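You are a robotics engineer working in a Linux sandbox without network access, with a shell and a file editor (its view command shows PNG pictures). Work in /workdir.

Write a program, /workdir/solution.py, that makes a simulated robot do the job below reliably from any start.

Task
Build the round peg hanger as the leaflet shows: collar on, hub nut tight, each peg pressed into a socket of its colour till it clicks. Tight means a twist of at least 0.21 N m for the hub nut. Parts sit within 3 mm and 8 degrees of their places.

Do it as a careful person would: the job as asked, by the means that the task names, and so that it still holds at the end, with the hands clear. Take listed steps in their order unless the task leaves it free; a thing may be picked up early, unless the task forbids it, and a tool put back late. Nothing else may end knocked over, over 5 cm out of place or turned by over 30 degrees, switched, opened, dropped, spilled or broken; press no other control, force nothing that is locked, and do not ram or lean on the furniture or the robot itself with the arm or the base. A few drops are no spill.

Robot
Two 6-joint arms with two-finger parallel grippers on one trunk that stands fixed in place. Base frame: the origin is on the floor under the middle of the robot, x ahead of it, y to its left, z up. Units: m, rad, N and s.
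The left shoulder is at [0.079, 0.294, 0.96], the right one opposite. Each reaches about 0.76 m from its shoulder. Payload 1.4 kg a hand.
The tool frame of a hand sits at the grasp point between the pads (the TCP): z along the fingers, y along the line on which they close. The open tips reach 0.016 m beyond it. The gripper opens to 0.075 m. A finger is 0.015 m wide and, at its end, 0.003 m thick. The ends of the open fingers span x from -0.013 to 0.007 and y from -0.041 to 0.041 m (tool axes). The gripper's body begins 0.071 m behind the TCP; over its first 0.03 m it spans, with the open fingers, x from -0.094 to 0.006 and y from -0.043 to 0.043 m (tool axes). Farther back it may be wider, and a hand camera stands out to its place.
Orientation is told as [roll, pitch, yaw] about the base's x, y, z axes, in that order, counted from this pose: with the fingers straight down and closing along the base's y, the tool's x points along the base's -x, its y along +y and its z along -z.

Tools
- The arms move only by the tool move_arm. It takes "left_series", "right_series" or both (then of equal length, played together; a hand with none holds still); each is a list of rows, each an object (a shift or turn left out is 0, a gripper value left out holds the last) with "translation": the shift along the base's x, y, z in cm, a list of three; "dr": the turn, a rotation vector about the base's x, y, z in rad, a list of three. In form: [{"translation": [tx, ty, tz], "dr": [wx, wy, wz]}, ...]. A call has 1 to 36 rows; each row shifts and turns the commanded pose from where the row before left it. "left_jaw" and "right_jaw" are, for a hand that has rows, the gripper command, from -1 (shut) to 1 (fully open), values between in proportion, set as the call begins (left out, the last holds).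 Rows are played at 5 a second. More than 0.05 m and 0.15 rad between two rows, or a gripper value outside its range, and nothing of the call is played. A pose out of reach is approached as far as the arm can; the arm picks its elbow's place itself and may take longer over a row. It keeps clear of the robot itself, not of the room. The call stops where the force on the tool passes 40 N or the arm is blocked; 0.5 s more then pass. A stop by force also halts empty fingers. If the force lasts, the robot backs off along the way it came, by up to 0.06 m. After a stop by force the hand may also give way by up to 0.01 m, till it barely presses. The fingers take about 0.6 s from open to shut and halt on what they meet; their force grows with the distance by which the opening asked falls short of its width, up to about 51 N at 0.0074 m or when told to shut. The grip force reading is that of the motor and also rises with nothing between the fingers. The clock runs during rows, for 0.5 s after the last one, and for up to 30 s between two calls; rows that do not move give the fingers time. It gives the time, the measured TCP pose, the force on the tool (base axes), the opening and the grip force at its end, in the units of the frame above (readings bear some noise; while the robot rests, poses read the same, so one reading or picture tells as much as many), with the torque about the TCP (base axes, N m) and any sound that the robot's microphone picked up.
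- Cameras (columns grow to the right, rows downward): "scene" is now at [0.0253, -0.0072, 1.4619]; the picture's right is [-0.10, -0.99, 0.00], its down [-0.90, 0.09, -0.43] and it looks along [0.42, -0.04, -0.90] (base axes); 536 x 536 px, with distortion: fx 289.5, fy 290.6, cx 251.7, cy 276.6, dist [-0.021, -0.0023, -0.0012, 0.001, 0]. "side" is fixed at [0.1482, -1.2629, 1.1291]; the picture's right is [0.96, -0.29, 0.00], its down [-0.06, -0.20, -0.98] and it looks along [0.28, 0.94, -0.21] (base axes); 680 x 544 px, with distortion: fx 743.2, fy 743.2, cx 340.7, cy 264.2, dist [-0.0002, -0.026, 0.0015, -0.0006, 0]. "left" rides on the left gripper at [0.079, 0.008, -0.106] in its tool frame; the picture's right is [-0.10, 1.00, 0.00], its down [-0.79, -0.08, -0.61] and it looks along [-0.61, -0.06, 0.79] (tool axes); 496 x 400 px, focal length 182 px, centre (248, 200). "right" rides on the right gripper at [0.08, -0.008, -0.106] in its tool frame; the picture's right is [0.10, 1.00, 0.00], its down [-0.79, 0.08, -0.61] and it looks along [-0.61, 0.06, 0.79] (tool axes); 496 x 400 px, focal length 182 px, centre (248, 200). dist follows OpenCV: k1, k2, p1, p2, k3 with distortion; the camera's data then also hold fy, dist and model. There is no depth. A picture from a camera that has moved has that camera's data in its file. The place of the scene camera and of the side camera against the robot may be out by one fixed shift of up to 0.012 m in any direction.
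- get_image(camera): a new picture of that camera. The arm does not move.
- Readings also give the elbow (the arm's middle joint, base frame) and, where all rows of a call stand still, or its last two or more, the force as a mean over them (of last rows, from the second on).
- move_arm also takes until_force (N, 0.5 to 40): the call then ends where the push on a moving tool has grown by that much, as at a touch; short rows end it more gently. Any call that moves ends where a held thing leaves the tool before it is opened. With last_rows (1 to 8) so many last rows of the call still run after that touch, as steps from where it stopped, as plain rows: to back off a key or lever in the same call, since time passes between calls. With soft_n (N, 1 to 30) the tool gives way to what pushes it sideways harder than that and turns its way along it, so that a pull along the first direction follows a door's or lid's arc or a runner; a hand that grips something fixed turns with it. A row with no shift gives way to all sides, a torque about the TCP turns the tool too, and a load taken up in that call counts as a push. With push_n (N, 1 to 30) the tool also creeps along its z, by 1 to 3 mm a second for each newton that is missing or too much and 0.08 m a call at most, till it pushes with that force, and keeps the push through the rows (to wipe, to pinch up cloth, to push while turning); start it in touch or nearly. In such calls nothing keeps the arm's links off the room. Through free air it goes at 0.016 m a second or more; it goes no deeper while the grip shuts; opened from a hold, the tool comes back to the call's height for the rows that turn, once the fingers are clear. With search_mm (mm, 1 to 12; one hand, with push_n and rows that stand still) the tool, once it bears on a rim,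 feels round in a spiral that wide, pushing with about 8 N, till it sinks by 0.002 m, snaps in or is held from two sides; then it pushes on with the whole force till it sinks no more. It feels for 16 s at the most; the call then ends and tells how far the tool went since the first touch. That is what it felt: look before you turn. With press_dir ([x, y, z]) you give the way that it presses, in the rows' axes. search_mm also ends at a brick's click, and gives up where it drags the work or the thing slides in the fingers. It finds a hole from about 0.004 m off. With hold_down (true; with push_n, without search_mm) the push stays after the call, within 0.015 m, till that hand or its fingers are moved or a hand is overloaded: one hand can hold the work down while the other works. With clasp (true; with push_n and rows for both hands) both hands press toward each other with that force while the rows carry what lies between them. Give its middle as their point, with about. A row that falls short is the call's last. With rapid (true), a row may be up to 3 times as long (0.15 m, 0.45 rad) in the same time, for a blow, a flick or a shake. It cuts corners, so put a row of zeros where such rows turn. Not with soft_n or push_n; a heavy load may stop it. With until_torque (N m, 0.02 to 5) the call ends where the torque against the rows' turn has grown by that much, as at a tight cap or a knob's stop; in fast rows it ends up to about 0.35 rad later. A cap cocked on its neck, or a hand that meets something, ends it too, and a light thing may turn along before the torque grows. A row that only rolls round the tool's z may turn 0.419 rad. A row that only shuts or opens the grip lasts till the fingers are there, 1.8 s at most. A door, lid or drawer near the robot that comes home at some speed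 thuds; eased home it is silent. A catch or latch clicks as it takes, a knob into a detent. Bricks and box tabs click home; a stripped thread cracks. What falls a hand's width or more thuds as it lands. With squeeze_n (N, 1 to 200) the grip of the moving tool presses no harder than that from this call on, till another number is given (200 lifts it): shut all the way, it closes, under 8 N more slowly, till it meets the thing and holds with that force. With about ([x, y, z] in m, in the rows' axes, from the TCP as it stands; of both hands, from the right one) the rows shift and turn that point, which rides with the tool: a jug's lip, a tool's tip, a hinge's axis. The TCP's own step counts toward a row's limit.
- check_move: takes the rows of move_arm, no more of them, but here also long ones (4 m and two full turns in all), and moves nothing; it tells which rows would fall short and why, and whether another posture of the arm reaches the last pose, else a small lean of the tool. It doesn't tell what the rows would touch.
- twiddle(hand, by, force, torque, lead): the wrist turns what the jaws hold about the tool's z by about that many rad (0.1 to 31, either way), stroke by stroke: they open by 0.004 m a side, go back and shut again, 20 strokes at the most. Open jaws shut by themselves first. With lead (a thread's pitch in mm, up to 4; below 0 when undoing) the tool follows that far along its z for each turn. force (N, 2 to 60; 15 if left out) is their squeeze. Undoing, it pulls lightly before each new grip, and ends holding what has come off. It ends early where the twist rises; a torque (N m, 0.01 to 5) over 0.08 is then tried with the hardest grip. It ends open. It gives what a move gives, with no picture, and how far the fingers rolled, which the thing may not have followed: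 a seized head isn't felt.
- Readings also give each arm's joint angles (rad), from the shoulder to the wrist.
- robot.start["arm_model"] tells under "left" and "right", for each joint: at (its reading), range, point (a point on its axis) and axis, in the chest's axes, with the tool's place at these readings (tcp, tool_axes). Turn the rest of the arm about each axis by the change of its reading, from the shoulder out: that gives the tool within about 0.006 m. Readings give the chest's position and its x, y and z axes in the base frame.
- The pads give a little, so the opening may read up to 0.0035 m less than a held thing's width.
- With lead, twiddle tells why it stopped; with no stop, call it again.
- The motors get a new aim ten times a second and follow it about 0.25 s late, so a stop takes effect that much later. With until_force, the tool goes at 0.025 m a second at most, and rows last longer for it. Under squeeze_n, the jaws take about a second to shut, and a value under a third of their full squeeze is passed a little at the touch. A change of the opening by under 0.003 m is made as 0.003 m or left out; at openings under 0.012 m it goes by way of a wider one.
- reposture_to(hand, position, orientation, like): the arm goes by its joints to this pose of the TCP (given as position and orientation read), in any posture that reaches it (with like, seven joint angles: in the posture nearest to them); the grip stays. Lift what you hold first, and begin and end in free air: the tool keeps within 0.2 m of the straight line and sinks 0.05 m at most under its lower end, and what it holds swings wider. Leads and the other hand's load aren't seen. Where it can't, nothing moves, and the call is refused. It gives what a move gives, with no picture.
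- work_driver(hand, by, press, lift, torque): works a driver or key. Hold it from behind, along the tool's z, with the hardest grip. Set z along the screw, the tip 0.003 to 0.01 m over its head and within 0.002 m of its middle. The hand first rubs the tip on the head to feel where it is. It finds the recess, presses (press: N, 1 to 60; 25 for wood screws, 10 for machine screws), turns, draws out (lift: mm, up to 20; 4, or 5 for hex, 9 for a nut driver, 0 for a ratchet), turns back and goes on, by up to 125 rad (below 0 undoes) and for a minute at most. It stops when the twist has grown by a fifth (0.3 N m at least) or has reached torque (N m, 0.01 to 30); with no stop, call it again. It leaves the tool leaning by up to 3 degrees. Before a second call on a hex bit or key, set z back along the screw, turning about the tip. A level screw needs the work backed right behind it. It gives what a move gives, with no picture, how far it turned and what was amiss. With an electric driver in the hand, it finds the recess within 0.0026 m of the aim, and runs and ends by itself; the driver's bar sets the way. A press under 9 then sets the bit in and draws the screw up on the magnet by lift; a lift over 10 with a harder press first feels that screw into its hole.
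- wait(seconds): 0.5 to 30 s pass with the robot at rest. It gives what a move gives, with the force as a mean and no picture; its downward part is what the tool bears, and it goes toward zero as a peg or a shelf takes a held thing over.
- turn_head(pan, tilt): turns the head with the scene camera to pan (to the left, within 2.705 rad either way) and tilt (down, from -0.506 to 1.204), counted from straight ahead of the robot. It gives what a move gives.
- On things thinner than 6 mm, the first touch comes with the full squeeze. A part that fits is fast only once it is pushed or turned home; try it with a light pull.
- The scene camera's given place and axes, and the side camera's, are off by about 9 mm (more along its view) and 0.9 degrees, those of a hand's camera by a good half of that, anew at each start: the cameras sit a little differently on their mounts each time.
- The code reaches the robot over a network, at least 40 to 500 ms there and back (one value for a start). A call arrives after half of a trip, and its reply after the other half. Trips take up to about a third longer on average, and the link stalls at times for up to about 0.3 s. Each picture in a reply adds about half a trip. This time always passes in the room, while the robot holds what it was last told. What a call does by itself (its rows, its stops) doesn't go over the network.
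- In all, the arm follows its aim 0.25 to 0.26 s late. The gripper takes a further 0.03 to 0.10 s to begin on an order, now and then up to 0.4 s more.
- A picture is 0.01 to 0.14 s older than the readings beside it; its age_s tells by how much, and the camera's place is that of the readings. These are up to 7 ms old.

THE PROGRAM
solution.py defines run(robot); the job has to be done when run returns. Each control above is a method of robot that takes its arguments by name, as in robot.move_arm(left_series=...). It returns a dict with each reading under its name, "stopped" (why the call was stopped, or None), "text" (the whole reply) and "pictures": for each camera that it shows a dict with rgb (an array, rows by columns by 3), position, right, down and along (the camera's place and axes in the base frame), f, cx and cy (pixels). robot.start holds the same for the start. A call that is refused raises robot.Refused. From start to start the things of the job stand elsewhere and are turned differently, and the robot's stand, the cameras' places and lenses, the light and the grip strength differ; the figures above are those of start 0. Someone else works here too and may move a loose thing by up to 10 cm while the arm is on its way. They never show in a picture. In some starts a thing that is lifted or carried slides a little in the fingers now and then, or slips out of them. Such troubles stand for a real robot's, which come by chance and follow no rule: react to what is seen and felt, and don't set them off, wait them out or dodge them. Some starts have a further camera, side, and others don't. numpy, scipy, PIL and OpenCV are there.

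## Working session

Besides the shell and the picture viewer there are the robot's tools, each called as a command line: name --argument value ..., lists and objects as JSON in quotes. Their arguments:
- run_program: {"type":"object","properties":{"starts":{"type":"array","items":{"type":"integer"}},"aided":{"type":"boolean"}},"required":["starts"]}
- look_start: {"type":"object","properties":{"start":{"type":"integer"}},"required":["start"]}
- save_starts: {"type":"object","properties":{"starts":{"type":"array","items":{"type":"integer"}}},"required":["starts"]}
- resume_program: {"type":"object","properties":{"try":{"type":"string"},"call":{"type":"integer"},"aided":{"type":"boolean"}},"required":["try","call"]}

Start 0 reads:
t: 0.0
left_position: [0.3389, 0.2057, 0.9655]
left_orientation: [0.007, -0.009, -0.002]
left_wrist_force: [0.3, 1.2, 0.1]
left_ft_torque: [0.01, -0.01, 0.0]
left_width: 0.0749
left_grip_force: 0.1
left_joint angles: [0.29, 0.239, 0.0, 1.613, 1.283, 1.58, 0.288]
left_elbow: [0.139, 0.2761, 1.2161]
right_position: [0.2745, -0.4472, 0.9644]
right_orientation: [-0.007, 0.005, -0.003]
right_wrist_force: [-0.2, 0.3, 0.4]
right_ft_torque: [-0.01, 0.02, 0.0]
right_width: 0.0749
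right_grip_force: 0.0
right_joint angles: [-0.513, 0.099, 0.0, 1.784, 1.258, 1.58, -0.51]
right_elbow: [0.1, -0.323, 1.223]
chest position: [-0.0, 0.0001, 0.9599]
chest axes: [[1.0, 0.0, 0.0], [0.0, 1.0, 0.0], [0.0, 0.0, 1.0]]
head pan, tilt: [-0.101, 1.129]
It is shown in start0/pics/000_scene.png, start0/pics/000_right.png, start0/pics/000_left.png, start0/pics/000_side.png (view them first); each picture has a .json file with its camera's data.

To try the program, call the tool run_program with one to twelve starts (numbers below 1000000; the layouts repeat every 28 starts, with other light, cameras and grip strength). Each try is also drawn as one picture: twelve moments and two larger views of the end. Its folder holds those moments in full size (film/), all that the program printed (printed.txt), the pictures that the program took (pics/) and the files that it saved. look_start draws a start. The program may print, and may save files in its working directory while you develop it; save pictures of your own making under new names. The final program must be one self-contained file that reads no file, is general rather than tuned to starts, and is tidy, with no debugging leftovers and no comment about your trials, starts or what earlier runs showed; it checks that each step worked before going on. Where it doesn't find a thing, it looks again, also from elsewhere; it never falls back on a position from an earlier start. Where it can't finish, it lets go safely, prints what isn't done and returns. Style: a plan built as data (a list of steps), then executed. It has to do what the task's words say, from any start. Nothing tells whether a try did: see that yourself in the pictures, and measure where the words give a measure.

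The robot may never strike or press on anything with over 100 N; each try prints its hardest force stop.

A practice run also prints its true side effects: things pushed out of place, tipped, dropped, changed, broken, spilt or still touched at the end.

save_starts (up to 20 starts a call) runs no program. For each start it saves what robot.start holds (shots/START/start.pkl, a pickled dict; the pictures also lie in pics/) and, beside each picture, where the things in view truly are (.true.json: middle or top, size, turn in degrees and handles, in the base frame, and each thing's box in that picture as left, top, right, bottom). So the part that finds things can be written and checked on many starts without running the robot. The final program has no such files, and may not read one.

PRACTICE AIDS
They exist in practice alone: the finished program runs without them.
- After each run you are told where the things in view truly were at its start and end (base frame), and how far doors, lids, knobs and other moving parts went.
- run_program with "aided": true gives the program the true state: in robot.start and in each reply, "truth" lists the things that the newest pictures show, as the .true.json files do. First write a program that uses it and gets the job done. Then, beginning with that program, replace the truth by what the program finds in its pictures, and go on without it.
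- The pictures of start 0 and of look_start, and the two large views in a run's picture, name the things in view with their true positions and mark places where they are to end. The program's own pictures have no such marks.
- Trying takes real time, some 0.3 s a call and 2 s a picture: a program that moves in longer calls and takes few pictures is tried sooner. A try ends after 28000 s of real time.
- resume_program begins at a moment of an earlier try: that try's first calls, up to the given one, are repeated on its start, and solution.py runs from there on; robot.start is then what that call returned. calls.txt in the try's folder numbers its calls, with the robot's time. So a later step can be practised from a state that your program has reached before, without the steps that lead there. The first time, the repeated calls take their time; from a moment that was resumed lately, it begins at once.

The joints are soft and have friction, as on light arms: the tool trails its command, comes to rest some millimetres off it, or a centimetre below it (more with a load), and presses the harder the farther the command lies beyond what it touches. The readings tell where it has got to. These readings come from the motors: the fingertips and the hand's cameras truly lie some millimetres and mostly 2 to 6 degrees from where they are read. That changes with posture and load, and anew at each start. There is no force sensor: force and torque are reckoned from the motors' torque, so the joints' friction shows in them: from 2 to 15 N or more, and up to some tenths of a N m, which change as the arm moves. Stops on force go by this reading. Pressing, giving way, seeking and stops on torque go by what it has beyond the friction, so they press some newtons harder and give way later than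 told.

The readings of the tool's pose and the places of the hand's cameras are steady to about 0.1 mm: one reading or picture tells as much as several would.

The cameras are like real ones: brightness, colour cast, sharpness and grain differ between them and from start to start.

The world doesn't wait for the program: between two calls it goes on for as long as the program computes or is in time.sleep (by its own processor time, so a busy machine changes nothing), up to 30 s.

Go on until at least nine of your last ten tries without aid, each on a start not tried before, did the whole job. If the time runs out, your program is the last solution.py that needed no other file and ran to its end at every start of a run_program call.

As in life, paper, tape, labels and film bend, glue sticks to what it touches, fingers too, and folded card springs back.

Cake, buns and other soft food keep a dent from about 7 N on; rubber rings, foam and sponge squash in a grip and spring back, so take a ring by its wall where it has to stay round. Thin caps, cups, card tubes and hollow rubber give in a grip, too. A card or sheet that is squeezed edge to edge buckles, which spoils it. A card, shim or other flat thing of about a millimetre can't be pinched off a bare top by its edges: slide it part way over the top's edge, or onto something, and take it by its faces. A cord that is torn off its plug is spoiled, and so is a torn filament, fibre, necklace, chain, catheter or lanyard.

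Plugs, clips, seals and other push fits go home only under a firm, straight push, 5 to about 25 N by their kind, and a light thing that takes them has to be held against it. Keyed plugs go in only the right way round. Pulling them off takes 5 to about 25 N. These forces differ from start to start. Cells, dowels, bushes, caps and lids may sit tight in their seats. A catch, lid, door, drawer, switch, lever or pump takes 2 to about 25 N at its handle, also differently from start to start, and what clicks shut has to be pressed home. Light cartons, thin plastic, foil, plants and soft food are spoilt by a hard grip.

```bash
cd /workdir; ls -laR . | head -50; cat start0/pics/*.json; nproc; free -g; python3 -c "import cv2, scipy, numpy; print(cv2.__version__, scipy.__version__, numpy.__version__)"; python3 --version
```

```text
.:
total 16
drwxr-xr-x  4 agent agent 4096 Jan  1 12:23 .
drwxr-xr-x 22 root  root  4096 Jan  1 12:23 ..
drwxr-xr-x  2 agent agent 4096 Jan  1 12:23 pics
drwxr-xr-x  3 agent agent 4096 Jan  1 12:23 start0

./pics:
total 8
drwxr-xr-x 2 agent agent 4096 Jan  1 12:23 .
drwxr-xr-x 4 agent agent 4096 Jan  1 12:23 ..

./start0:
total 12
drwxr-xr-x 3 agent agent 4096 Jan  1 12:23 .
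drwxr-xr-x 4 agent agent 4096 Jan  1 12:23 ..
drwxr-xr-x 2 agent agent 4096 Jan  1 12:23 pics

./start0/pics:
total 1540
drwxr-xr-x 2 agent agent   4096 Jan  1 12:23 .
drwxr-xr-x 3 agent agent   4096 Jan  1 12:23 ..
-rw-r--r-- 1 agent agent    198 Jan  1  1970 000_left.json
-rw-r--r-- 1 agent agent 304143 Jan  1  1970 000_left.png
-rw-r--r-- 1 agent agent    197 Jan  1  1970 000_right.json
-rw-r--r-- 1 agent agent 283111 Jan  1  1970 000_right.png
-rw-r--r-- 1 agent agent    276 Jan  1  1970 000_scene.json
-rw-r--r-- 1 agent agent 372197 Jan  1  1970 000_scene.png
-rw-r--r-- 1 agent agent    278 Jan  1  1970 000_side.json
-rw-r--r-- 1 agent agent 583862 Jan  1  1970 000_side.png
{"position": [0.2581, 0.2123, 1.0705], "right": [0.0973, 0.9953, 0.0079], "down": [0.7814, -0.0813, 0.6186], "along": [0.6163, -0.054, -0.7856], "f": 181.9, "cx": 248.0, "cy": 200.0, "age_s": 0.099}{"position": [0.1962, -0.4538, 1.0712], "right": [-0.095, 0.9955, -0.0062], "down": [0.7901, 0.0792, 0.6079], "along": [0.6056, 0.0529, -0.794], "f": 181.9, "cx": 248.0, "cy": 200.0, "age_s": 0.09}{"position": [0.0253, -0.0072, 1.4619], "right": [-0.1017, -0.9948, 0.0], "down": [-0.8995, 0.092, -0.427], "along": [0.4248, -0.0434, -0.9042], "f": 289.5, "cx": 251.7, "cy": 276.6, "fy": 290.6, "dist": [-0.021, -0.0023, -0.0012, 0.001, 0], "model": "radial", "age_s": 0.119}{"position": [0.1482, -1.2629, 1.1291], "right": [0.9584, -0.2855, 0.0], "down": [-0.0601, -0.2016, -0.9776], "along": [0.2791, 0.9369, -0.2104], "f": 743.2, "cx": 340.7, "cy": 264.2, "fy": 743.2, "dist": [-0.0002, -0.026, 0.0015, -0.0006, 0], "model": "radial", "age_s": 0.112}2
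               total        used        free      shared  buff/cache   available
Mem:               3           0           3           0           0           3
Swap:              0           0           0
4.12.0 1.16.1 2.3.5
Python 3.13.15
```

View /workdir/start0/pics/000_scene.png

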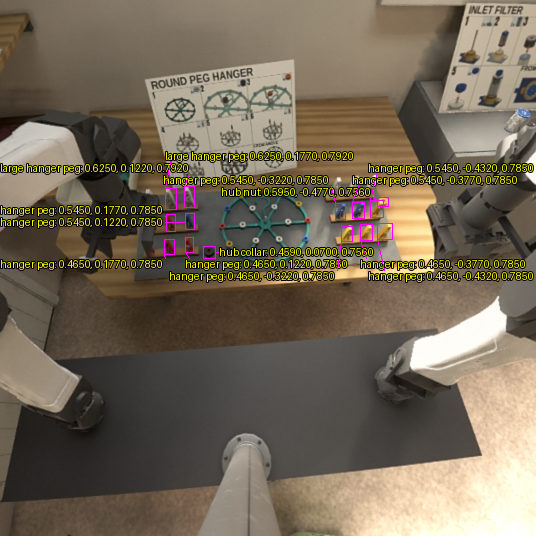

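View /workdir/start0/pics/000_right.png

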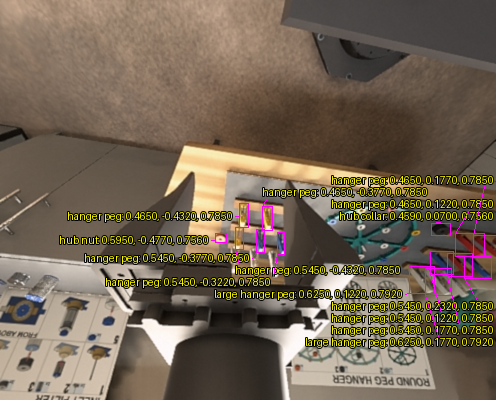

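View /workdir/start0/pics/000_left.png

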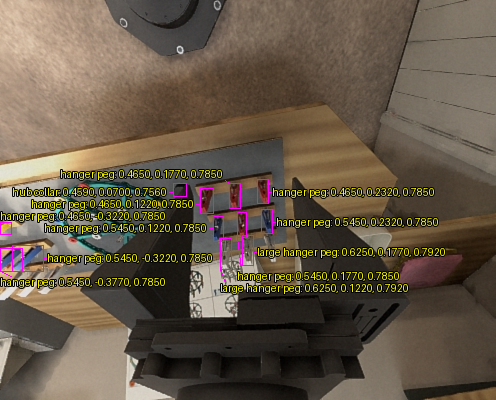

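View /workdir/start0/pics/000_side.png

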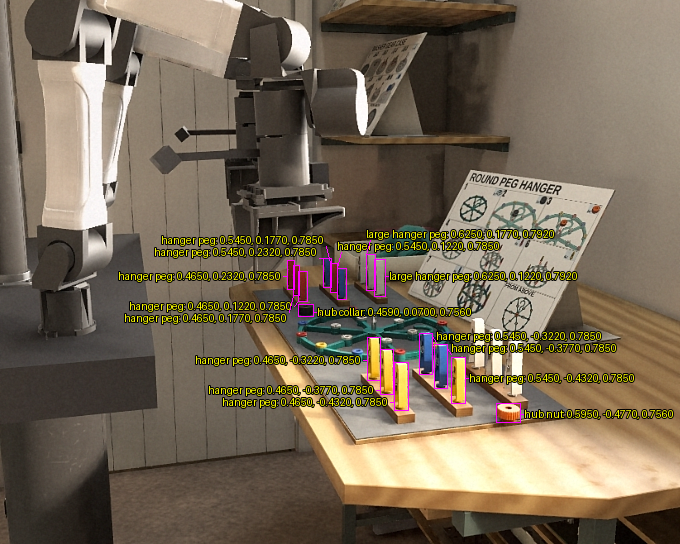

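save_starts --starts '[0,1,2,3,4,5,6,7,8,9,10,11,12,13]'

```text
shots/0: start.pkl, pics/000_scene.true.json, pics/000_right.true.json, pics/000_left.true.json, pics/000_side.true.json
shots/1: start.pkl, pics/000_scene.true.json, pics/000_right.true.json, pics/000_left.true.json, pics/000_side.true.json
shots/2: start.pkl, pics/000_scene.true.json, pics/000_right.true.json, pics/000_left.true.json, pics/000_side.true.json
shots/3: start.pkl, pics/000_scene.true.json, pics/000_right.true.json, pics/000_left.true.json, pics/000_side.true.json
shots/4: start.pkl, pics/000_scene.true.json, pics/000_right.true.json, pics/000_left.true.json, pics/000_side.true.json
shots/5: start.pkl, pics/000_scene.true.json, pics/000_right.true.json, pics/000_left.true.json, pics/000_side.true.json
shots/6: start.pkl, pics/000_scene.true.json, pics/000_right.true.json, pics/000_left.true.json, pics/000_side.true.json
shots/7: start.pkl, pics/000_scene.true.json, pics/000_right.true.json, pics/000_left.true.json, pics/000_side.true.json
shots/8: start.pkl, pics/000_scene.true.json, pics/000_right.true.json, pics/000_left.true.json, pics/000_side.true.json
shots/9: start.pkl, pics/000_scene.true.json, pics/000_right.true.json, pics/000_left.true.json, pics/000_side.true.json
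shots/10: start.pkl, pics/000_scene.true.json, pics/000_right.true.json, pics/000_left.true.json, pics/000_side.true.json
shots/11: start.pkl, pics/000_scene.true.json, pics/000_right.true.json, pics/000_left.true.json, pics/000_side.true.json
shots/12: start.pkl, pics/000_scene.true.json, pics/000_right.true.json, pics/000_left.true.json, pics/000_side.true.json
shots/13: start.pkl, pics/000_scene.true.json, pics/000_right.true.json, pics/000_left.true.json, pics/000_side.true.json
```

```bash
cd /workdir; ls shots/0 shots/0/pics; python3 -c "
import pickle, numpy as np
d=pickle.load(open('shots/0/start.pkl','rb'))
for k,v in d.items():
    if k=='pictures':
        for c,p in v.items():
            print(c,{a:(b.shape if a=='rgb' else b) for a,b in p.items()})
    else: print(k,v)
"; cat shots/0/pics/000_scene.true.json
```

```text
shots/0:
pics
start.pkl

shots/0/pics:
000_left.json
000_left.png
000_left.true.json
000_right.json
000_right.png
000_right.true.json
000_scene.json
000_scene.png
000_scene.true.json
000_side.json
000_side.png
000_side.true.json
stopped None
text t: 0.0
left_position: [0.3389, 0.2057, 0.9655]
left_orientation: [0.007, -0.009, -0.002]
left_wrist_force: [0.3, 1.2, 0.1]
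left_ft_torque: [0.01, -0.01, 0.0]
left_width: 0.0749
left_grip_force: 0.1
left_joint angles: [0.29, 0.239, 0.0, 1.613, 1.283, 1.58, 0.288]
left_elbow: [0.139, 0.2761, 1.2161]
right_position: [0.2745, -0.4472, 0.9644]
right_orientation: [-0.007, 0.005, -0.003]
right_wrist_force: [-0.2, 0.3, 0.4]
right_ft_torque: [-0.01, 0.02, 0.0]
right_width: 0.0749
right_grip_force: 0.0
right_joint angles: [-0.513, 0.099, 0.0, 1.784, 1.258, 1.58, -0.51]
right_elbow: [0.1, -0.323, 1.223]
chest position: [-0.0, 0.0001, 0.9599]
chest axes: [[1.0, 0.0, 0.0], [0.0, 1.0, 0.0], [0.0, 0.0, 1.0]]
head pan, tilt: [-0.101, 1.129]
t 0.0
left_position [0.3389, 0.2057, 0.9655]
left_orientation [0.007, -0.009, -0.002]
left_wrist_force [0.3, 1.2, 0.1]
left_ft_torque [0.01, -0.01, 0.0]
left_width 0.0749
left_grip_force 0.1
left_joint angles [0.29, 0.239, 0.0, 1.613, 1.283, 1.58, 0.288]
left_elbow [0.139, 0.2761, 1.2161]
right_position [0.2745, -0.4472, 0.9644]
right_orientation [-0.007, 0.005, -0.003]
right_wrist_force [-0.2, 0.3, 0.4]
right_ft_torque [-0.01, 0.02, 0.0]
right_width 0.0749
right_grip_force 0.0
right_joint angles [-0.513, 0.099, 0.0, 1.784, 1.258, 1.58, -0.51]
right_elbow [0.1, -0.323, 1.223]
chest position [-0.0, 0.0001, 0.9599]
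chest axes [[1.0, 0.0, 0.0], [0.0, 1.0, 0.0], [0.0, 0.0, 1.0]]
head pan, tilt [-0.101, 1.129]
scene {'position': array([ 0.0253, -0.0072,  1.4619]), 'right': array([-0.1017, -0.9948,  0.    ]), 'down': array([-0.8995,  0.092 , -0.427 ]), 'along': array([ 0.4248, -0.0434, -0.9042]), 'f': 289.5, 'cx': 251.7, 'cy': 276.6, 'fy': 290.6, 'dist': array([-0.021 , -0.0023, -0.0012,  0.001 ,  0.    ]), 'model': 'radial', 'age_s': 0.119, 'rgb': (536, 536, 3)}
right {'position': array([ 0.1962, -0.4538,  1.0712]), 'right': array([-0.095 ,  0.9955, -0.0062]), 'down': array([0.7901, 0.0792, 0.6079]), 'along': array([ 0.6056,  0.0529, -0.794 ]), 'f': 181.9, 'cx': 248.0, 'cy': 200.0, 'age_s': 0.09, 'rgb': (400, 496, 3)}
left {'position': array([0.2581, 0.2123, 1.0705]), 'right': array([0.0973, 0.9953, 0.0079]), 'down': array([ 0.7814, -0.0813,  0.6186]), 'along': array([ 0.6163, -0.054 , -0.7856]), 'f': 181.9, 'cx': 248.0, 'cy': 200.0, 'age_s': 0.099, 'rgb': (400, 496, 3)}
side {'position': array([ 0.1482, -1.2629,  1.1291]), 'right': array([ 0.9584, -0.2855,  0.    ]), 'down': array([-0.0601, -0.2016, -0.9776]), 'along': array([ 0.2791,  0.9369, -0.2104]), 'f': 743.2, 'cx': 340.7, 'cy': 264.2, 'fy': 743.2, 'dist': array([-0.0002, -0.026 ,  0.0015, -0.0006,  0.    ]), 'model': 'radial', 'age_s': 0.112, 'rgb': (544, 680, 3)}
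arm_model {'left': {'at': [0.28938, 0.23998, 0.0, 1.61199, 1.28317, 1.5804, 0.2878], 'range': [[-2.58309, 3.01942], [-1.53589, 2.05949], [0.0, 0.0], [0.03491, 3.05433], [-1.53589, 1.53589], [0.03491, 3.10669], [-2.05949, 2.05949]], 'point': [[0.06, 0.3, -0.0409], [0.0792, 0.2943, 0.0], [0.0792, 0.2943, 0.0], [0.1393, 0.2764, 0.2564], [0.3808, 0.2044, 0.2461], [0.4192, 0.1931, 0.1724], [0.3816, 0.2046, 0.1368]], 'axis': [[0.0, 0.0, -1.0], [0.2854, 0.9584, 0.0], [0.0, 0.0, 0.0], [0.2854, 0.9584, 0.0], [0.2854, 0.9584, 0.0], [0.9584, -0.2854, 0.0065], [-0.0089, -0.0073, 0.9999]], 'slides': [False, False, False, False, False, False, False], 'tcp': [0.3388, 0.2056, 0.0054], 'tool_axes': [[-1.0, 0.0015, -0.0089], [0.0014, 1.0, 0.0073], [0.0089, 0.0073, -0.9999]]}, 'right': {'at': [-0.51382, 0.09896, 0.0, 1.78442, 1.25926, 1.57882, -0.50999], 'range': [[-2.58309, 3.01942], [-1.53589, 2.05949], [0.0, 0.0], [0.03491, 3.05433], [-1.53589, 1.53589], [0.03491, 3.10669], [-2.05949, 2.05949]], 'point': [[0.06, -0.3, -0.0409], [0.0774, -0.3098, 0.0], [0.0774, -0.3098, 0.0], [0.1001, -0.3226, 0.2627], [0.3192, -0.4463, 0.2445], [0.3535, -0.4657, 0.1704], [0.319, -0.4465, 0.1352]], 'axis': [[0.0, 0.0, 1.0], [0.4916, 0.8708, 0.0], [0.0, 0.0, 0.0], [0.4916, 0.8708, 0.0], [0.4916, 0.8708, 0.0], [-0.8708, 0.4916, 0.0009], [-0.0047, -0.0065, -1.0]], 'slides': [False, False, False, False, False, False, False], 'tcp': [0.2744, -0.4472, 0.0044], 'tool_axes': [[-1.0, 0.004, 0.0047], [0.004, 1.0, -0.0065], [-0.0047, -0.0065, -1.0]]}}
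{"time_s": 0.0, "things": [{"name": "hub collar", "centre": [0.459, 0.07, 0.756], "size": [0.03, 0.03, 0.016], "yaw": 108.0, "tilt": 0, "foot_top_z": [0.748, 0.764], "box": [203, 246, 215, 258]}, {"name": "hub nut", "centre": [0.595, -0.477, 0.756], "size": [0.028, 0.028, 0.016], "yaw": 36.0, "tilt": 0, "foot_top_z": [0.748, 0.764], "box": [377, 197, 388, 206]}, {"name": "hanger peg", "centre": [0.465, 0.122, 0.785], "size": [0.02, 0.013, 0.07], "yaw": -90.0, "tilt": 0, "foot_top_z": [0.75, 0.82], "box": [185, 237, 193, 252]}, {"name": "hanger peg", "centre": [0.465, -0.377, 0.785], "size": [0.02, 0.013, 0.07], "yaw": -90.0, "tilt": 0, "foot_top_z": [0.75, 0.82], "box": [360, 224, 372, 240]}, {"name": "hanger peg", "centre": [0.545, 0.232, 0.785], "size": [0.02, 0.013, 0.07], "yaw": -90.0, "tilt": 0, "foot_top_z": [0.75, 0.82]}, {"name": "hanger peg", "centre": [0.465, 0.177, 0.785], "size": [0.02, 0.013, 0.07], "yaw": -90.0, "tilt": 0, "foot_top_z": [0.75, 0.82], "box": [164, 239, 174, 254]}, {"name": "hanger peg", "centre": [0.465, -0.432, 0.785], "size": [0.02, 0.013, 0.07], "yaw": -90.0, "tilt": 0, "foot_top_z": [0.75, 0.82], "box": [377, 223, 392, 239]}, {"name": "hanger peg", "centre": [0.545, 0.122, 0.785], "size": [0.02, 0.013, 0.07], "yaw": -90.0, "tilt": 0, "foot_top_z": [0.75, 0.82], "box": [185, 213, 194, 229]}, {"name": "hanger peg", "centre": [0.465, 0.232, 0.785], "size": [0.02, 0.013, 0.07], "yaw": -90.0, "tilt": 0, "foot_top_z": [0.75, 0.82]}, {"name": "hanger peg", "centre": [0.465, -0.322, 0.785], "size": [0.02, 0.013, 0.07], "yaw": -90.0, "tilt": 0, "foot_top_z": [0.75, 0.82], "box": [341, 226, 352, 241]}, {"name": "hanger peg", "centre": [0.545, -0.377, 0.785], "size": [0.02, 0.013, 0.07], "yaw": -90.0, "tilt": 0, "foot_top_z": [0.75, 0.82], "box": [352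, 202, 364, 218]}, {"name": "hanger peg", "centre": [0.545, 0.177, 0.785], "size": [0.02, 0.013, 0.07], "yaw": -90.0, "tilt": 0, "foot_top_z": [0.75, 0.82], "box": [166, 214, 175, 231]}, {"name": "hanger peg", "centre": [0.545, -0.432, 0.785], "size": [0.02, 0.013, 0.07], "yaw": -90.0, "tilt": 0, "foot_top_z": [0.75, 0.82], "box": [370, 200, 383, 217]}, {"name": "hanger peg", "centre": [0.545, -0.322, 0.785], "size": [0.02, 0.013, 0.07], "yaw": -90.0, "tilt": 0, "foot_top_z": [0.75, 0.82], "box": [335, 203, 345, 219]}, {"name": "large hanger peg", "centre": [0.625, 0.122, 0.792], "size": [0.025, 0.015, 0.085], "yaw": -90.0, "tilt": 0, "foot_top_z": [0.75, 0.835], "box": [184, 186, 194, 207]}, {"name": "large hanger peg", "centre": [0.625, 0.177, 0.792], "size": [0.025, 0.015, 0.085], "yaw": -90.0, "tilt": 0, "foot_top_z": [0.75, 0.835], "box": [165, 188, 176, 209]}]}
```

save_starts --starts '[14,15,16,17,18,19,20,21,22,23,24,25,26,27]'

```text
shots/14: start.pkl, pics/000_scene.true.json, pics/000_right.true.json, pics/000_left.true.json, pics/000_side.true.json
shots/15: start.pkl, pics/000_scene.true.json, pics/000_right.true.json, pics/000_left.true.json, pics/000_side.true.json
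shots/16: start.pkl, pics/000_scene.true.json, pics/000_right.true.json, pics/000_left.true.json, pics/000_side.true.json
shots/17: start.pkl, pics/000_scene.true.json, pics/000_right.true.json, pics/000_left.true.json, pics/000_side.true.json
shots/18: start.pkl, pics/000_scene.true.json, pics/000_right.true.json, pics/000_left.true.json, pics/000_side.true.json
shots/19: start.pkl, pics/000_scene.true.json, pics/000_right.true.json, pics/000_left.true.json, pics/000_side.true.json
shots/20: start.pkl, pics/000_scene.true.json, pics/000_right.true.json, pics/000_left.true.json, pics/000_side.true.json
shots/21: start.pkl, pics/000_scene.true.json, pics/000_right.true.json, pics/000_left.true.json, pics/000_side.true.json
shots/22: start.pkl, pics/000_scene.true.json, pics/000_right.true.json, pics/000_left.true.json, pics/000_side.true.json
shots/23: start.pkl, pics/000_scene.true.json, pics/000_right.true.json, pics/000_left.true.json, pics/000_side.true.json
shots/24: start.pkl, pics/000_scene.true.json, pics/000_right.true.json, pics/000_left.true.json, pics/000_side.true.json
shots/25: start.pkl, pics/000_scene.true.json, pics/000_right.true.json, pics/000_left.true.json, pics/000_side.true.json
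shots/26: start.pkl, pics/000_scene.true.json, pics/000_right.true.json, pics/000_left.true.json, pics/000_side.true.json
shots/27: start.pkl, pics/000_scene.true.json, pics/000_right.true.json, pics/000_left.true.json, pics/000_side.true.json
```

```bash
cd /workdir; mkdir -p v; python3 -c "
from PIL import Image
im=Image.open('shots/0/pics/000_side.png'); im.crop((270,150,640,450)).resize((1480,1200),Image.LANCZOS).save('v/a.png')
im=Image.open('shots/0/pics/000_scene.png'); im.crop((130,50,420,290)).resize((1450,1200),Image.LANCZOS).save('v/b.png')
"; ls shots/*/pics/000_side.png | wc -l
```

```text
28
```

View /workdir/v/a.png

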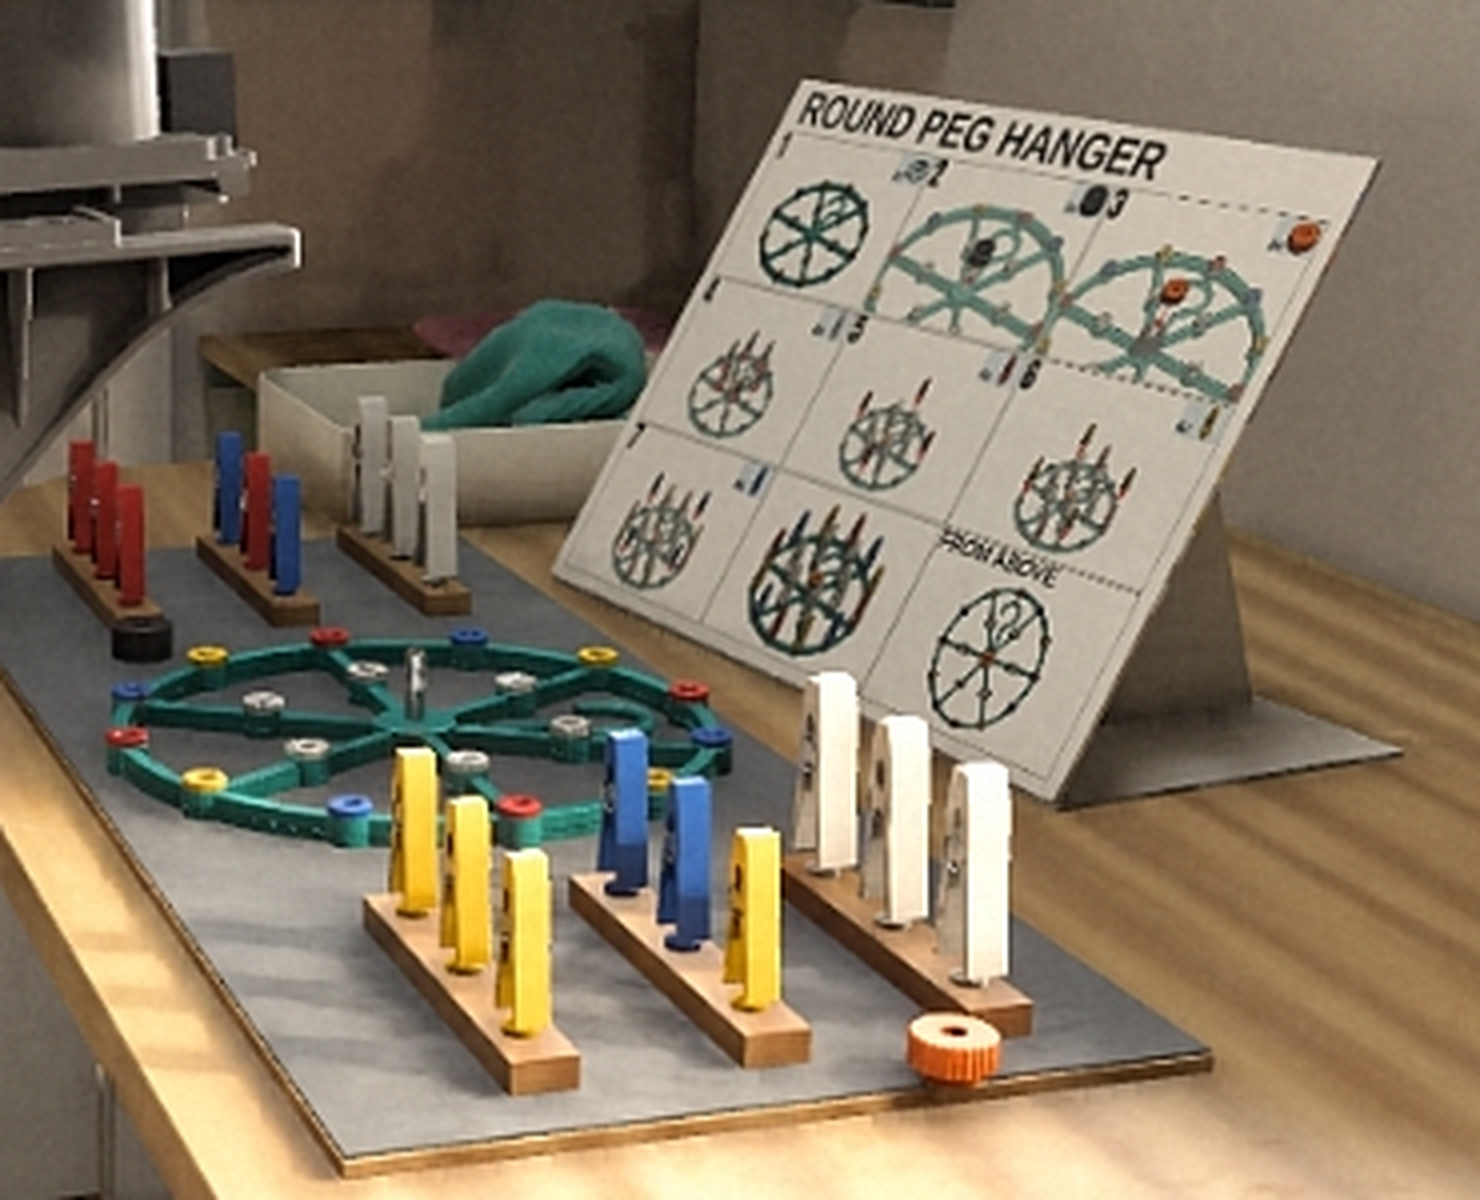

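View /workdir/v/b.png

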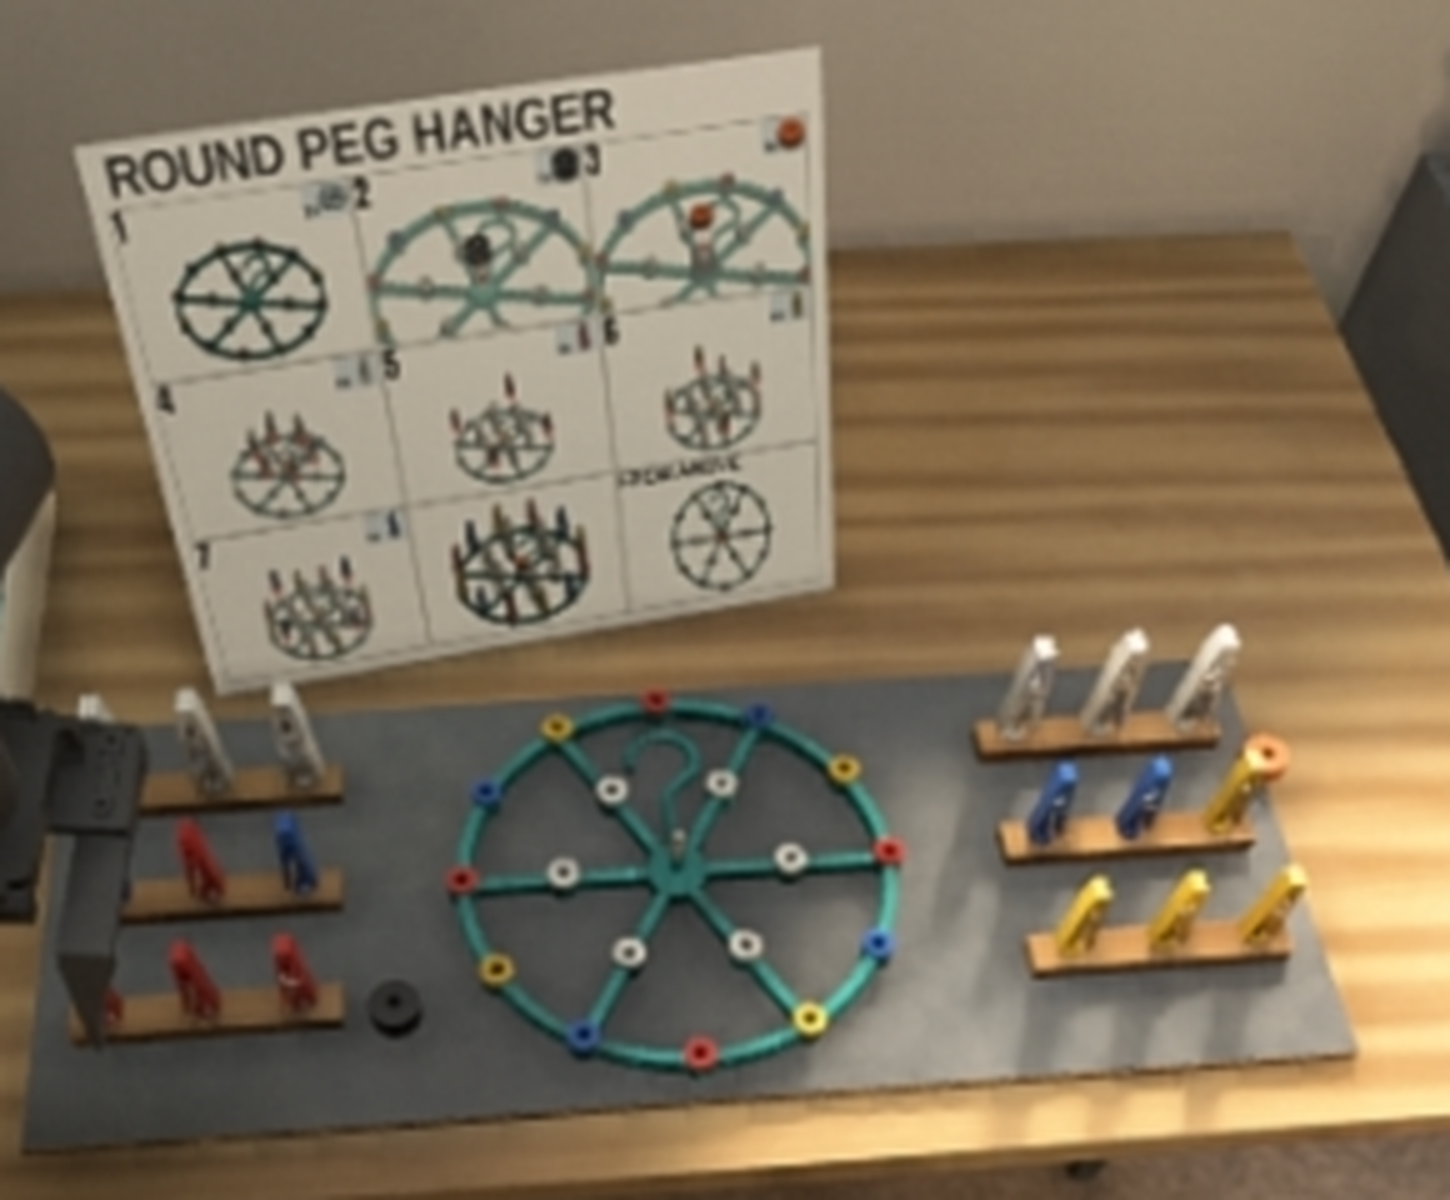

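```bash
cd /workdir; python3 -c "
from PIL import Image, ImageDraw
for k in range(0,28,12):
    W=Image.new('RGB',(4*480,3*330))
    for i in range(k,min(k+12,28)):
        im=Image.open(f'shots/{i}/pics/000_scene.png')
        print(i,im.size)
        im=im.crop((28,20,508,350))
        ImageDraw.Draw(im).text((5,5),str(i),fill=(255,255,0))
        W.paste(im,((i-k)%4*480,(i-k)//4*330))
    W.save(f'v/all{k}.png')
"
python3 - <<'E'
import json,glob,pickle
for i in range(28):
    th={}
    for f in glob.glob(f'/workdir/shots/{i}/pics/*.true.json'):
        for t in json.load(open(f))['things']:
            th[(t['name'],tuple(t['centre']))]=t
    d=pickle.load(open(f'/workdir/shots/{i}/start.pkl','rb'))
    print(i,list(d['pictures']),d['chest position'],d['head pan, tilt'])
    names={}
    for (n,c),t in th.items(): names.setdefault(n,[]).append((c,t['yaw'],t['size']))
    for n,l in names.items():
        if 'peg' in n and len(l)>2:
            import numpy as np
            a=np.array([x[0] for x in l]); print('   ',n,len(l),a.min(0),a.max(0),set(x[1] for x in l),set(tuple(x[2]) for x in l))
        else: print('   ',n,l)
E
```

```text
0 (536, 536)
1 (536, 536)
2 (536, 536)
3 (536, 536)
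4 (536, 536)
5 (536, 536)
6 (536, 536)
7 (536, 536)
8 (536, 536)
9 (536, 536)
10 (536, 536)
11 (536, 536)
12 (536, 536)
13 (536, 536)
14 (536, 536)
15 (536, 536)
16 (536, 536)
17 (536, 536)
18 (536, 536)
19 (536, 536)
20 (536, 536)
21 (536, 536)
22 (536, 536)
23 (536, 536)
24 (536, 536)
25 (536, 536)
26 (536, 536)
27 (536, 536)
0 ['scene', 'right', 'left', 'side'] [-0.0, 0.0001, 0.9599] [-0.101, 1.129]
    hub collar [((0.459, 0.07, 0.756), 108.0, [0.03, 0.03, 0.016])]
    hub nut [((0.595, -0.477, 0.756), 36.0, [0.028, 0.028, 0.016])]
    hanger peg 12 [ 0.465 -0.432  0.785] [0.545 0.232 0.785] {-90.0} {(0.02, 0.013, 0.07)}
    large hanger peg [((0.625, 0.122, 0.792), -90.0, [0.025, 0.015, 0.085]), ((0.625, 0.177, 0.792), -90.0, [0.025, 0.015, 0.085])]
1 ['scene', 'right', 'left', 'side'] [-0.0, -0.0001, 0.96] [-0.288, 0.934]
    hub collar [((0.313, 0.073, 0.756), 147.0, [0.03, 0.03, 0.016])]
    hub nut [((0.483, -0.267, 0.756), -72.0, [0.028, 0.028, 0.016])]
    hanger peg 12 [ 0.315 -0.432  0.785] [0.395 0.232 0.785] {-90.0} {(0.02, 0.013, 0.07)}
    large hanger peg [((0.475, 0.122, 0.792), -90.0, [0.025, 0.015, 0.085]), ((0.475, 0.177, 0.792), -90.0, [0.025, 0.015, 0.085])]
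2 ['scene', 'right', 'left', 'side'] [0.0001, 0.0, 0.96] [-0.094, 1.066]
    hub collar [((0.37, 0.222, 0.756), 69.0, [0.03, 0.03, 0.016])]
    hub nut [((0.467, -0.164, 0.756), 89.0, [0.028, 0.028, 0.016])]
    hanger peg 12 [ 0.415 -0.332  0.785] [0.495 0.332 0.785] {-90.0} {(0.02, 0.013, 0.07)}
    large hanger peg [((0.575, 0.222, 0.792), -90.0, [0.025, 0.015, 0.085]), ((0.575, 0.277, 0.792), -90.0, [0.025, 0.015, 0.085])]
3 ['scene', 'right', 'left', 'side'] [0.0, 0.0002, 0.9599] [-0.016, 1.079]
    hub collar [((0.537, 0.184, 0.756), -132.0, [0.03, 0.03, 0.016])]
    hub nut [((0.422, -0.387, 0.752), -33.0, [0.028, 0.028, 0.016])]
    hanger peg 12 [ 0.315 -0.332  0.785] [0.395 0.332 0.785] {-90.0} {(0.02, 0.013, 0.07)}
    large hanger peg [((0.475, 0.222, 0.792), -90.0, [0.025, 0.015, 0.085]), ((0.475, 0.277, 0.792), -90.0, [0.025, 0.015, 0.085])]
4 ['scene', 'right', 'left', 'side'] [0.0001, 0.0001, 0.9601] [-0.065, 1.087]
    hub collar [((0.428, 0.168, 0.756), -90.0, [0.03, 0.03, 0.016])]
    hub nut [((0.42, -0.286, 0.756), -115.0, [0.028, 0.028, 0.016])]
    hanger peg 12 [ 0.465 -0.332  0.785] [0.545 0.332 0.785] {-90.0} {(0.02, 0.013, 0.07)}
    large hanger peg [((0.625, 0.222, 0.792), -90.0, [0.025, 0.015, 0.085]), ((0.625, 0.277, 0.792), -90.0, [0.025, 0.015, 0.085])]
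5 ['scene', 'right', 'left', 'side'] [0.0, 0.0001, 0.9601] [-0.253, 1.14]
    hub collar [((0.271, 0.072, 0.756), -21.0, [0.03, 0.03, 0.016])]
    hub nut [((0.4, -0.576, 0.748), 23.0, [0.028, 0.028, 0.016])]
    hanger peg 12 [ 0.315 -0.482  0.785] [0.395 0.182 0.785] {-90.0} {(0.02, 0.013, 0.07)}
    large hanger peg [((0.475, 0.072, 0.792), -90.0, [0.025, 0.015, 0.085]), ((0.475, 0.127, 0.792), -90.0, [0.025, 0.015, 0.085])]
6 ['scene', 'right', 'left', 'side'] [-0.0001, 0.0, 0.9598] [-0.058, 0.915]
    hub collar [((0.378, 0.168, 0.756), -90.0, [0.03, 0.03, 0.016])]
    hub nut [((0.365, -0.213, 0.756), 150.0, [0.028, 0.028, 0.016])]
    hanger peg 12 [ 0.415 -0.332  0.785] [0.495 0.332 0.785] {-90.0} {(0.02, 0.013, 0.07)}
    large hanger peg [((0.575, 0.222, 0.792), -90.0, [0.025, 0.015, 0.085]), ((0.575, 0.277, 0.792), -90.0, [0.025, 0.015, 0.085])]
7 ['scene', 'right', 'left', 'side'] [0.0001, -0.0, 0.96] [0.007, 1.011]
    hub collar [((0.278, 0.168, 0.756), -90.0, [0.03, 0.03, 0.016])]
    hub nut [((0.526, -0.396, 0.754), -3.0, [0.028, 0.028, 0.016])]
    hanger peg 12 [ 0.315 -0.332  0.785] [0.395 0.332 0.785] {-90.0} {(0.02, 0.013, 0.07)}
    large hanger peg [((0.475, 0.222, 0.792), -90.0, [0.025, 0.015, 0.085]), ((0.475, 0.277, 0.792), -90.0, [0.025, 0.015, 0.085])]
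8 ['scene', 'right', 'left', 'side'] [0.0001, 0.0001, 0.9598] [-0.19, 1.016]
    hub collar [((0.278, 0.118, 0.756), -90.0, [0.03, 0.03, 0.016])]
    hub nut [((0.252, -0.416, 0.756), -40.0, [0.028, 0.028, 0.016])]
    hanger peg 12 [ 0.315 -0.382  0.785] [0.395 0.282 0.785] {-90.0} {(0.02, 0.013, 0.07)}
    large hanger peg [((0.475, 0.172, 0.792), -90.0, [0.025, 0.015, 0.085]), ((0.475, 0.227, 0.792), -90.0, [0.025, 0.015, 0.085])]
9 ['scene', 'right', 'left', 'side'] [0.0, -0.0, 0.96] [-0.038, 0.927]
    hub collar [((0.574, 0.171, 0.756), -157.0, [0.03, 0.03, 0.016])]
    hub nut [((0.32, -0.296, 0.754), -92.0, [0.028, 0.028, 0.016])]
    hanger peg 12 [ 0.415 -0.332  0.785] [0.495 0.332 0.785] {-90.0} {(0.02, 0.013, 0.07)}
    large hanger peg [((0.575, 0.222, 0.792), -90.0, [0.025, 0.015, 0.085]), ((0.575, 0.277, 0.792), -90.0, [0.025, 0.015, 0.085])]
10 ['scene', 'right', 'left', 'side'] [-0.0002, 0.0, 0.9599] [-0.079, 1.176]
    hub collar [((0.272, 0.216, 0.756), 140.0, [0.03, 0.03, 0.016])]
    hub nut [((0.253, -0.367, 0.756), 52.0, [0.028, 0.028, 0.016])]
    hanger peg 12 [ 0.315 -0.332  0.785] [0.395 0.332 0.785] {-90.0} {(0.02, 0.013, 0.07)}
    large hanger peg [((0.475, 0.222, 0.792), -90.0, [0.025, 0.015, 0.085]), ((0.475, 0.277, 0.792), -90.0, [0.025, 0.015, 0.085])]
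11 ['scene', 'right', 'left', 'side'] [-0.0, 0.0002, 0.9598] [0.026, 1.038]
    hub collar [((0.503, 0.168, 0.756), -167.0, [0.03, 0.03, 0.016])]
    hub nut [((0.361, -0.205, 0.756), -36.0, [0.028, 0.028, 0.016])]
    hanger peg 12 [ 0.415 -0.332  0.785] [0.495 0.332 0.785] {-90.0} {(0.02, 0.013, 0.07)}
    large hanger peg [((0.575, 0.222, 0.792), -90.0, [0.025, 0.015, 0.085]), ((0.575, 0.277, 0.792), -90.0, [0.025, 0.015, 0.085])]
12 ['scene', 'right', 'left', 'side'] [-0.0, 0.0001, 0.9599] [-0.257, 1.038]
    hub collar [((0.317, 0.098, 0.756), -144.0, [0.03, 0.03, 0.016])]
    hub nut [((0.372, -0.279, 0.756), 45.0, [0.028, 0.028, 0.016])]
    hanger peg 12 [ 0.365 -0.432  0.785] [0.445 0.232 0.785] {-90.0} {(0.02, 0.013, 0.07)}
    large hanger peg [((0.525, 0.122, 0.792), -90.0, [0.025, 0.015, 0.085]), ((0.525, 0.177, 0.792), -90.0, [0.025, 0.015, 0.085])]
13 ['scene', 'right', 'left', 'side'] [-0.0, 0.0001, 0.9601] [-0.305, 0.965]
    hub collar [((0.311, 0.048, 0.756), -42.0, [0.03, 0.03, 0.016])]
    hub nut [((0.304, -0.506, 0.756), 131.0, [0.028, 0.028, 0.016])]
    hanger peg 12 [ 0.365 -0.482  0.785] [0.445 0.182 0.785] {-90.0} {(0.02, 0.013, 0.07)}
    large hanger peg [((0.525, 0.072, 0.792), -90.0, [0.025, 0.015, 0.085]), ((0.525, 0.127, 0.792), -90.0, [0.025, 0.015, 0.085])]
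14 ['scene', 'right', 'left', 'side'] [0.0002, 0.0002, 0.9598] [-0.136, 1.201]
    hub collar [((0.215, 0.125, 0.756), 95.0, [0.03, 0.03, 0.016])]
    hub nut [((0.288, -0.439, 0.752), -163.0, [0.028, 0.028, 0.016])]
    hanger peg 12 [ 0.265 -0.382  0.785] [0.345 0.282 0.785] {-90.0} {(0.02, 0.013, 0.07)}
    large hanger peg [((0.425, 0.172, 0.792), -90.0, [0.025, 0.015, 0.085]), ((0.425, 0.227, 0.792), -90.0, [0.025, 0.015, 0.085])]
15 ['scene', 'right', 'left', 'side'] [-0.0, 0.0001, 0.96] [-0.271, 1.098]
    hub collar [((0.378, 0.079, 0.756), 69.0, [0.03, 0.03, 0.016])]
    hub nut [((0.354, -0.407, 0.756), -65.0, [0.028, 0.028, 0.016])]
    hanger peg 12 [ 0.415 -0.432  0.785] [0.495 0.232 0.785] {-90.0} {(0.02, 0.013, 0.07)}
    large hanger peg [((0.575, 0.122, 0.792), -90.0, [0.025, 0.015, 0.085]), ((0.575, 0.177, 0.792), -90.0, [0.025, 0.015, 0.085])]
16 ['scene', 'right', 'left', 'side'] [0.0, 0.0002, 0.9599] [-0.279, 1.119]
    hub collar [((0.353, 0.082, 0.756), 2.0, [0.03, 0.03, 0.016])]
    hub nut [((0.321, -0.27, 0.756), 99.0, [0.028, 0.028, 0.016])]
    hanger peg 12 [ 0.315 -0.432  0.785] [0.395 0.232 0.785] {-90.0} {(0.02, 0.013, 0.07)}
    large hanger peg [((0.475, 0.122, 0.792), -90.0, [0.025, 0.015, 0.085]), ((0.475, 0.177, 0.792), -90.0, [0.025, 0.015, 0.085])]
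17 ['scene', 'right', 'left', 'side'] [0.0, 0.0, 0.96] [-0.15, 1.018]
    hub collar [((0.632, 0.092, 0.756), 82.0, [0.03, 0.03, 0.016])]
    hub nut [((0.344, -0.391, 0.756), -122.0, [0.028, 0.028, 0.016])]
    hanger peg 12 [ 0.415 -0.432  0.785] [0.495 0.232 0.785] {-90.0} {(0.02, 0.013, 0.07)}
    large hanger peg [((0.575, 0.122, 0.792), -90.0, [0.025, 0.015, 0.085]), ((0.575, 0.177, 0.792), -90.0, [0.025, 0.015, 0.085])]
18 ['scene', 'right', 'left', 'side'] [0.0, 0.0001, 0.9601] [-0.253, 0.899]
    hub collar [((0.402, 0.071, 0.756), 124.0, [0.03, 0.03, 0.016])]
    hub nut [((0.346, -0.278, 0.756), 25.0, [0.028, 0.028, 0.016])]
    hanger peg 12 [ 0.315 -0.432  0.785] [0.395 0.232 0.785] {-90.0} {(0.02, 0.013, 0.07)}
    large hanger peg [((0.475, 0.122, 0.792), -90.0, [0.025, 0.015, 0.085]), ((0.475, 0.177, 0.792), -90.0, [0.025, 0.015, 0.085])]
19 ['scene', 'right', 'left', 'side'] [-0.0001, -0.0001, 0.9599] [0.113, 1.189]
    hub collar [((0.386, 0.177, 0.756), 13.0, [0.03, 0.03, 0.016])]
    hub nut [((0.377, -0.172, 0.756), 151.0, [0.028, 0.028, 0.016])]
    hanger peg 12 [ 0.365 -0.332  0.785] [0.445 0.332 0.785] {-90.0} {(0.02, 0.013, 0.07)}
    large hanger peg [((0.525, 0.222, 0.792), -90.0, [0.025, 0.015, 0.085]), ((0.525, 0.277, 0.792), -90.0, [0.025, 0.015, 0.085])]
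20 ['scene', 'right', 'left', 'side'] [-0.0, 0.0001, 0.96] [0.007, 0.941]
    hub collar [((0.378, 0.218, 0.756), -90.0, [0.03, 0.03, 0.016])]
    hub nut [((0.49, -0.341, 0.751), -135.0, [0.028, 0.028, 0.016])]
    hanger peg 12 [ 0.415 -0.282  0.785] [0.495 0.382 0.785] {-90.0} {(0.02, 0.013, 0.07)}
    large hanger peg [((0.575, 0.272, 0.792), -90.0, [0.025, 0.015, 0.085]), ((0.575, 0.327, 0.792), -90.0, [0.025, 0.015, 0.085])]
21 ['scene', 'right', 'left', 'side'] [-0.0002, -0.0001, 0.96] [-0.457, 1.091]
    hub collar [((0.228, 0.018, 0.756), -90.0, [0.03, 0.03, 0.016])]
    hub nut [((0.181, -0.353, 0.752), -88.0, [0.028, 0.028, 0.016])]
    hanger peg 12 [ 0.265 -0.482  0.785] [0.345 0.182 0.785] {-90.0} {(0.02, 0.013, 0.07)}
    large hanger peg [((0.425, 0.072, 0.792), -90.0, [0.025, 0.015, 0.085]), ((0.425, 0.127, 0.792), -90.0, [0.025, 0.015, 0.085])]
22 ['scene', 'right', 'left', 'side'] [0.0, 0.0, 0.9599] [-0.108, 1.009]
    hub collar [((0.278, 0.118, 0.756), -90.0, [0.03, 0.03, 0.016])]
    hub nut [((0.256, -0.278, 0.756), 106.0, [0.028, 0.028, 0.016])]
    hanger peg 12 [ 0.315 -0.382  0.785] [0.395 0.282 0.785] {-90.0} {(0.02, 0.013, 0.07)}
    large hanger peg [((0.475, 0.172, 0.792), -90.0, [0.025, 0.015, 0.085]), ((0.475, 0.227, 0.792), -90.0, [0.025, 0.015, 0.085])]
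23 ['scene', 'right', 'left', 'side'] [-0.0, -0.0, 0.9601] [-0.15, 0.89]
    hub collar [((0.544, 0.079, 0.756), -65.0, [0.03, 0.03, 0.016])]
    hub nut [((0.462, -0.472, 0.756), 2.0, [0.028, 0.028, 0.016])]
    hanger peg 12 [ 0.465 -0.432  0.785] [0.545 0.232 0.785] {-90.0} {(0.02, 0.013, 0.07)}
    large hanger peg [((0.625, 0.122, 0.792), -90.0, [0.025, 0.015, 0.085]), ((0.625, 0.177, 0.792), -90.0, [0.025, 0.015, 0.085])]
24 ['scene', 'right', 'left', 'side'] [0.0001, 0.0001, 0.9598] [-0.03, 0.979]
    hub collar [((0.637, 0.206, 0.756), 30.0, [0.03, 0.03, 0.016])]
    hub nut [((0.364, -0.376, 0.756), 36.0, [0.028, 0.028, 0.016])]
    hanger peg 12 [ 0.415 -0.332  0.785] [0.495 0.332 0.785] {-90.0} {(0.02, 0.013, 0.07)}
    large hanger peg [((0.575, 0.222, 0.792), -90.0, [0.025, 0.015, 0.085]), ((0.575, 0.277, 0.792), -90.0, [0.025, 0.015, 0.085])]
25 ['scene', 'right', 'left', 'side'] [-0.0001, 0.0, 0.9599] [-0.281, 1.127]
    hub collar [((0.278, 0.018, 0.756), -90.0, [0.03, 0.03, 0.016])]
    hub nut [((0.229, -0.327, 0.751), -77.0, [0.028, 0.028, 0.016])]
    hanger peg 12 [ 0.315 -0.482  0.785] [0.395 0.182 0.785] {-90.0} {(0.02, 0.013, 0.07)}
    large hanger peg [((0.475, 0.072, 0.792), -90.0, [0.025, 0.015, 0.085]), ((0.475, 0.127, 0.792), -90.0, [0.025, 0.015, 0.085])]
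26 ['scene', 'right', 'left', 'side'] [0.0001, 0.0001, 0.9599] [-0.12, 0.932]
    hub collar [((0.378, 0.118, 0.756), -90.0, [0.03, 0.03, 0.016])]
    hub nut [((0.563, -0.223, 0.756), -92.0, [0.028, 0.028, 0.016])]
    hanger peg 12 [ 0.415 -0.382  0.785] [0.495 0.282 0.785] {-90.0} {(0.02, 0.013, 0.07)}
    large hanger peg [((0.575, 0.172, 0.792), -90.0, [0.025, 0.015, 0.085]), ((0.575, 0.227, 0.792), -90.0, [0.025, 0.015, 0.085])]
27 ['scene', 'right', 'left', 'side'] [0.0002, -0.0001, 0.9601] [-0.209, 1.201]
    hub collar [((0.278, 0.068, 0.756), -90.0, [0.03, 0.03, 0.016])]
    hub nut [((0.265, -0.417, 0.756), -116.0, [0.028, 0.028, 0.016])]
    hanger peg 12 [ 0.315 -0.432  0.785] [0.395 0.232 0.785] {-90.0} {(0.02, 0.013, 0.07)}
    large hanger peg [((0.475, 0.122, 0.792), -90.0, [0.025, 0.015, 0.085]), ((0.475, 0.177, 0.792), -90.0, [0.025, 0.015, 0.085])]
```

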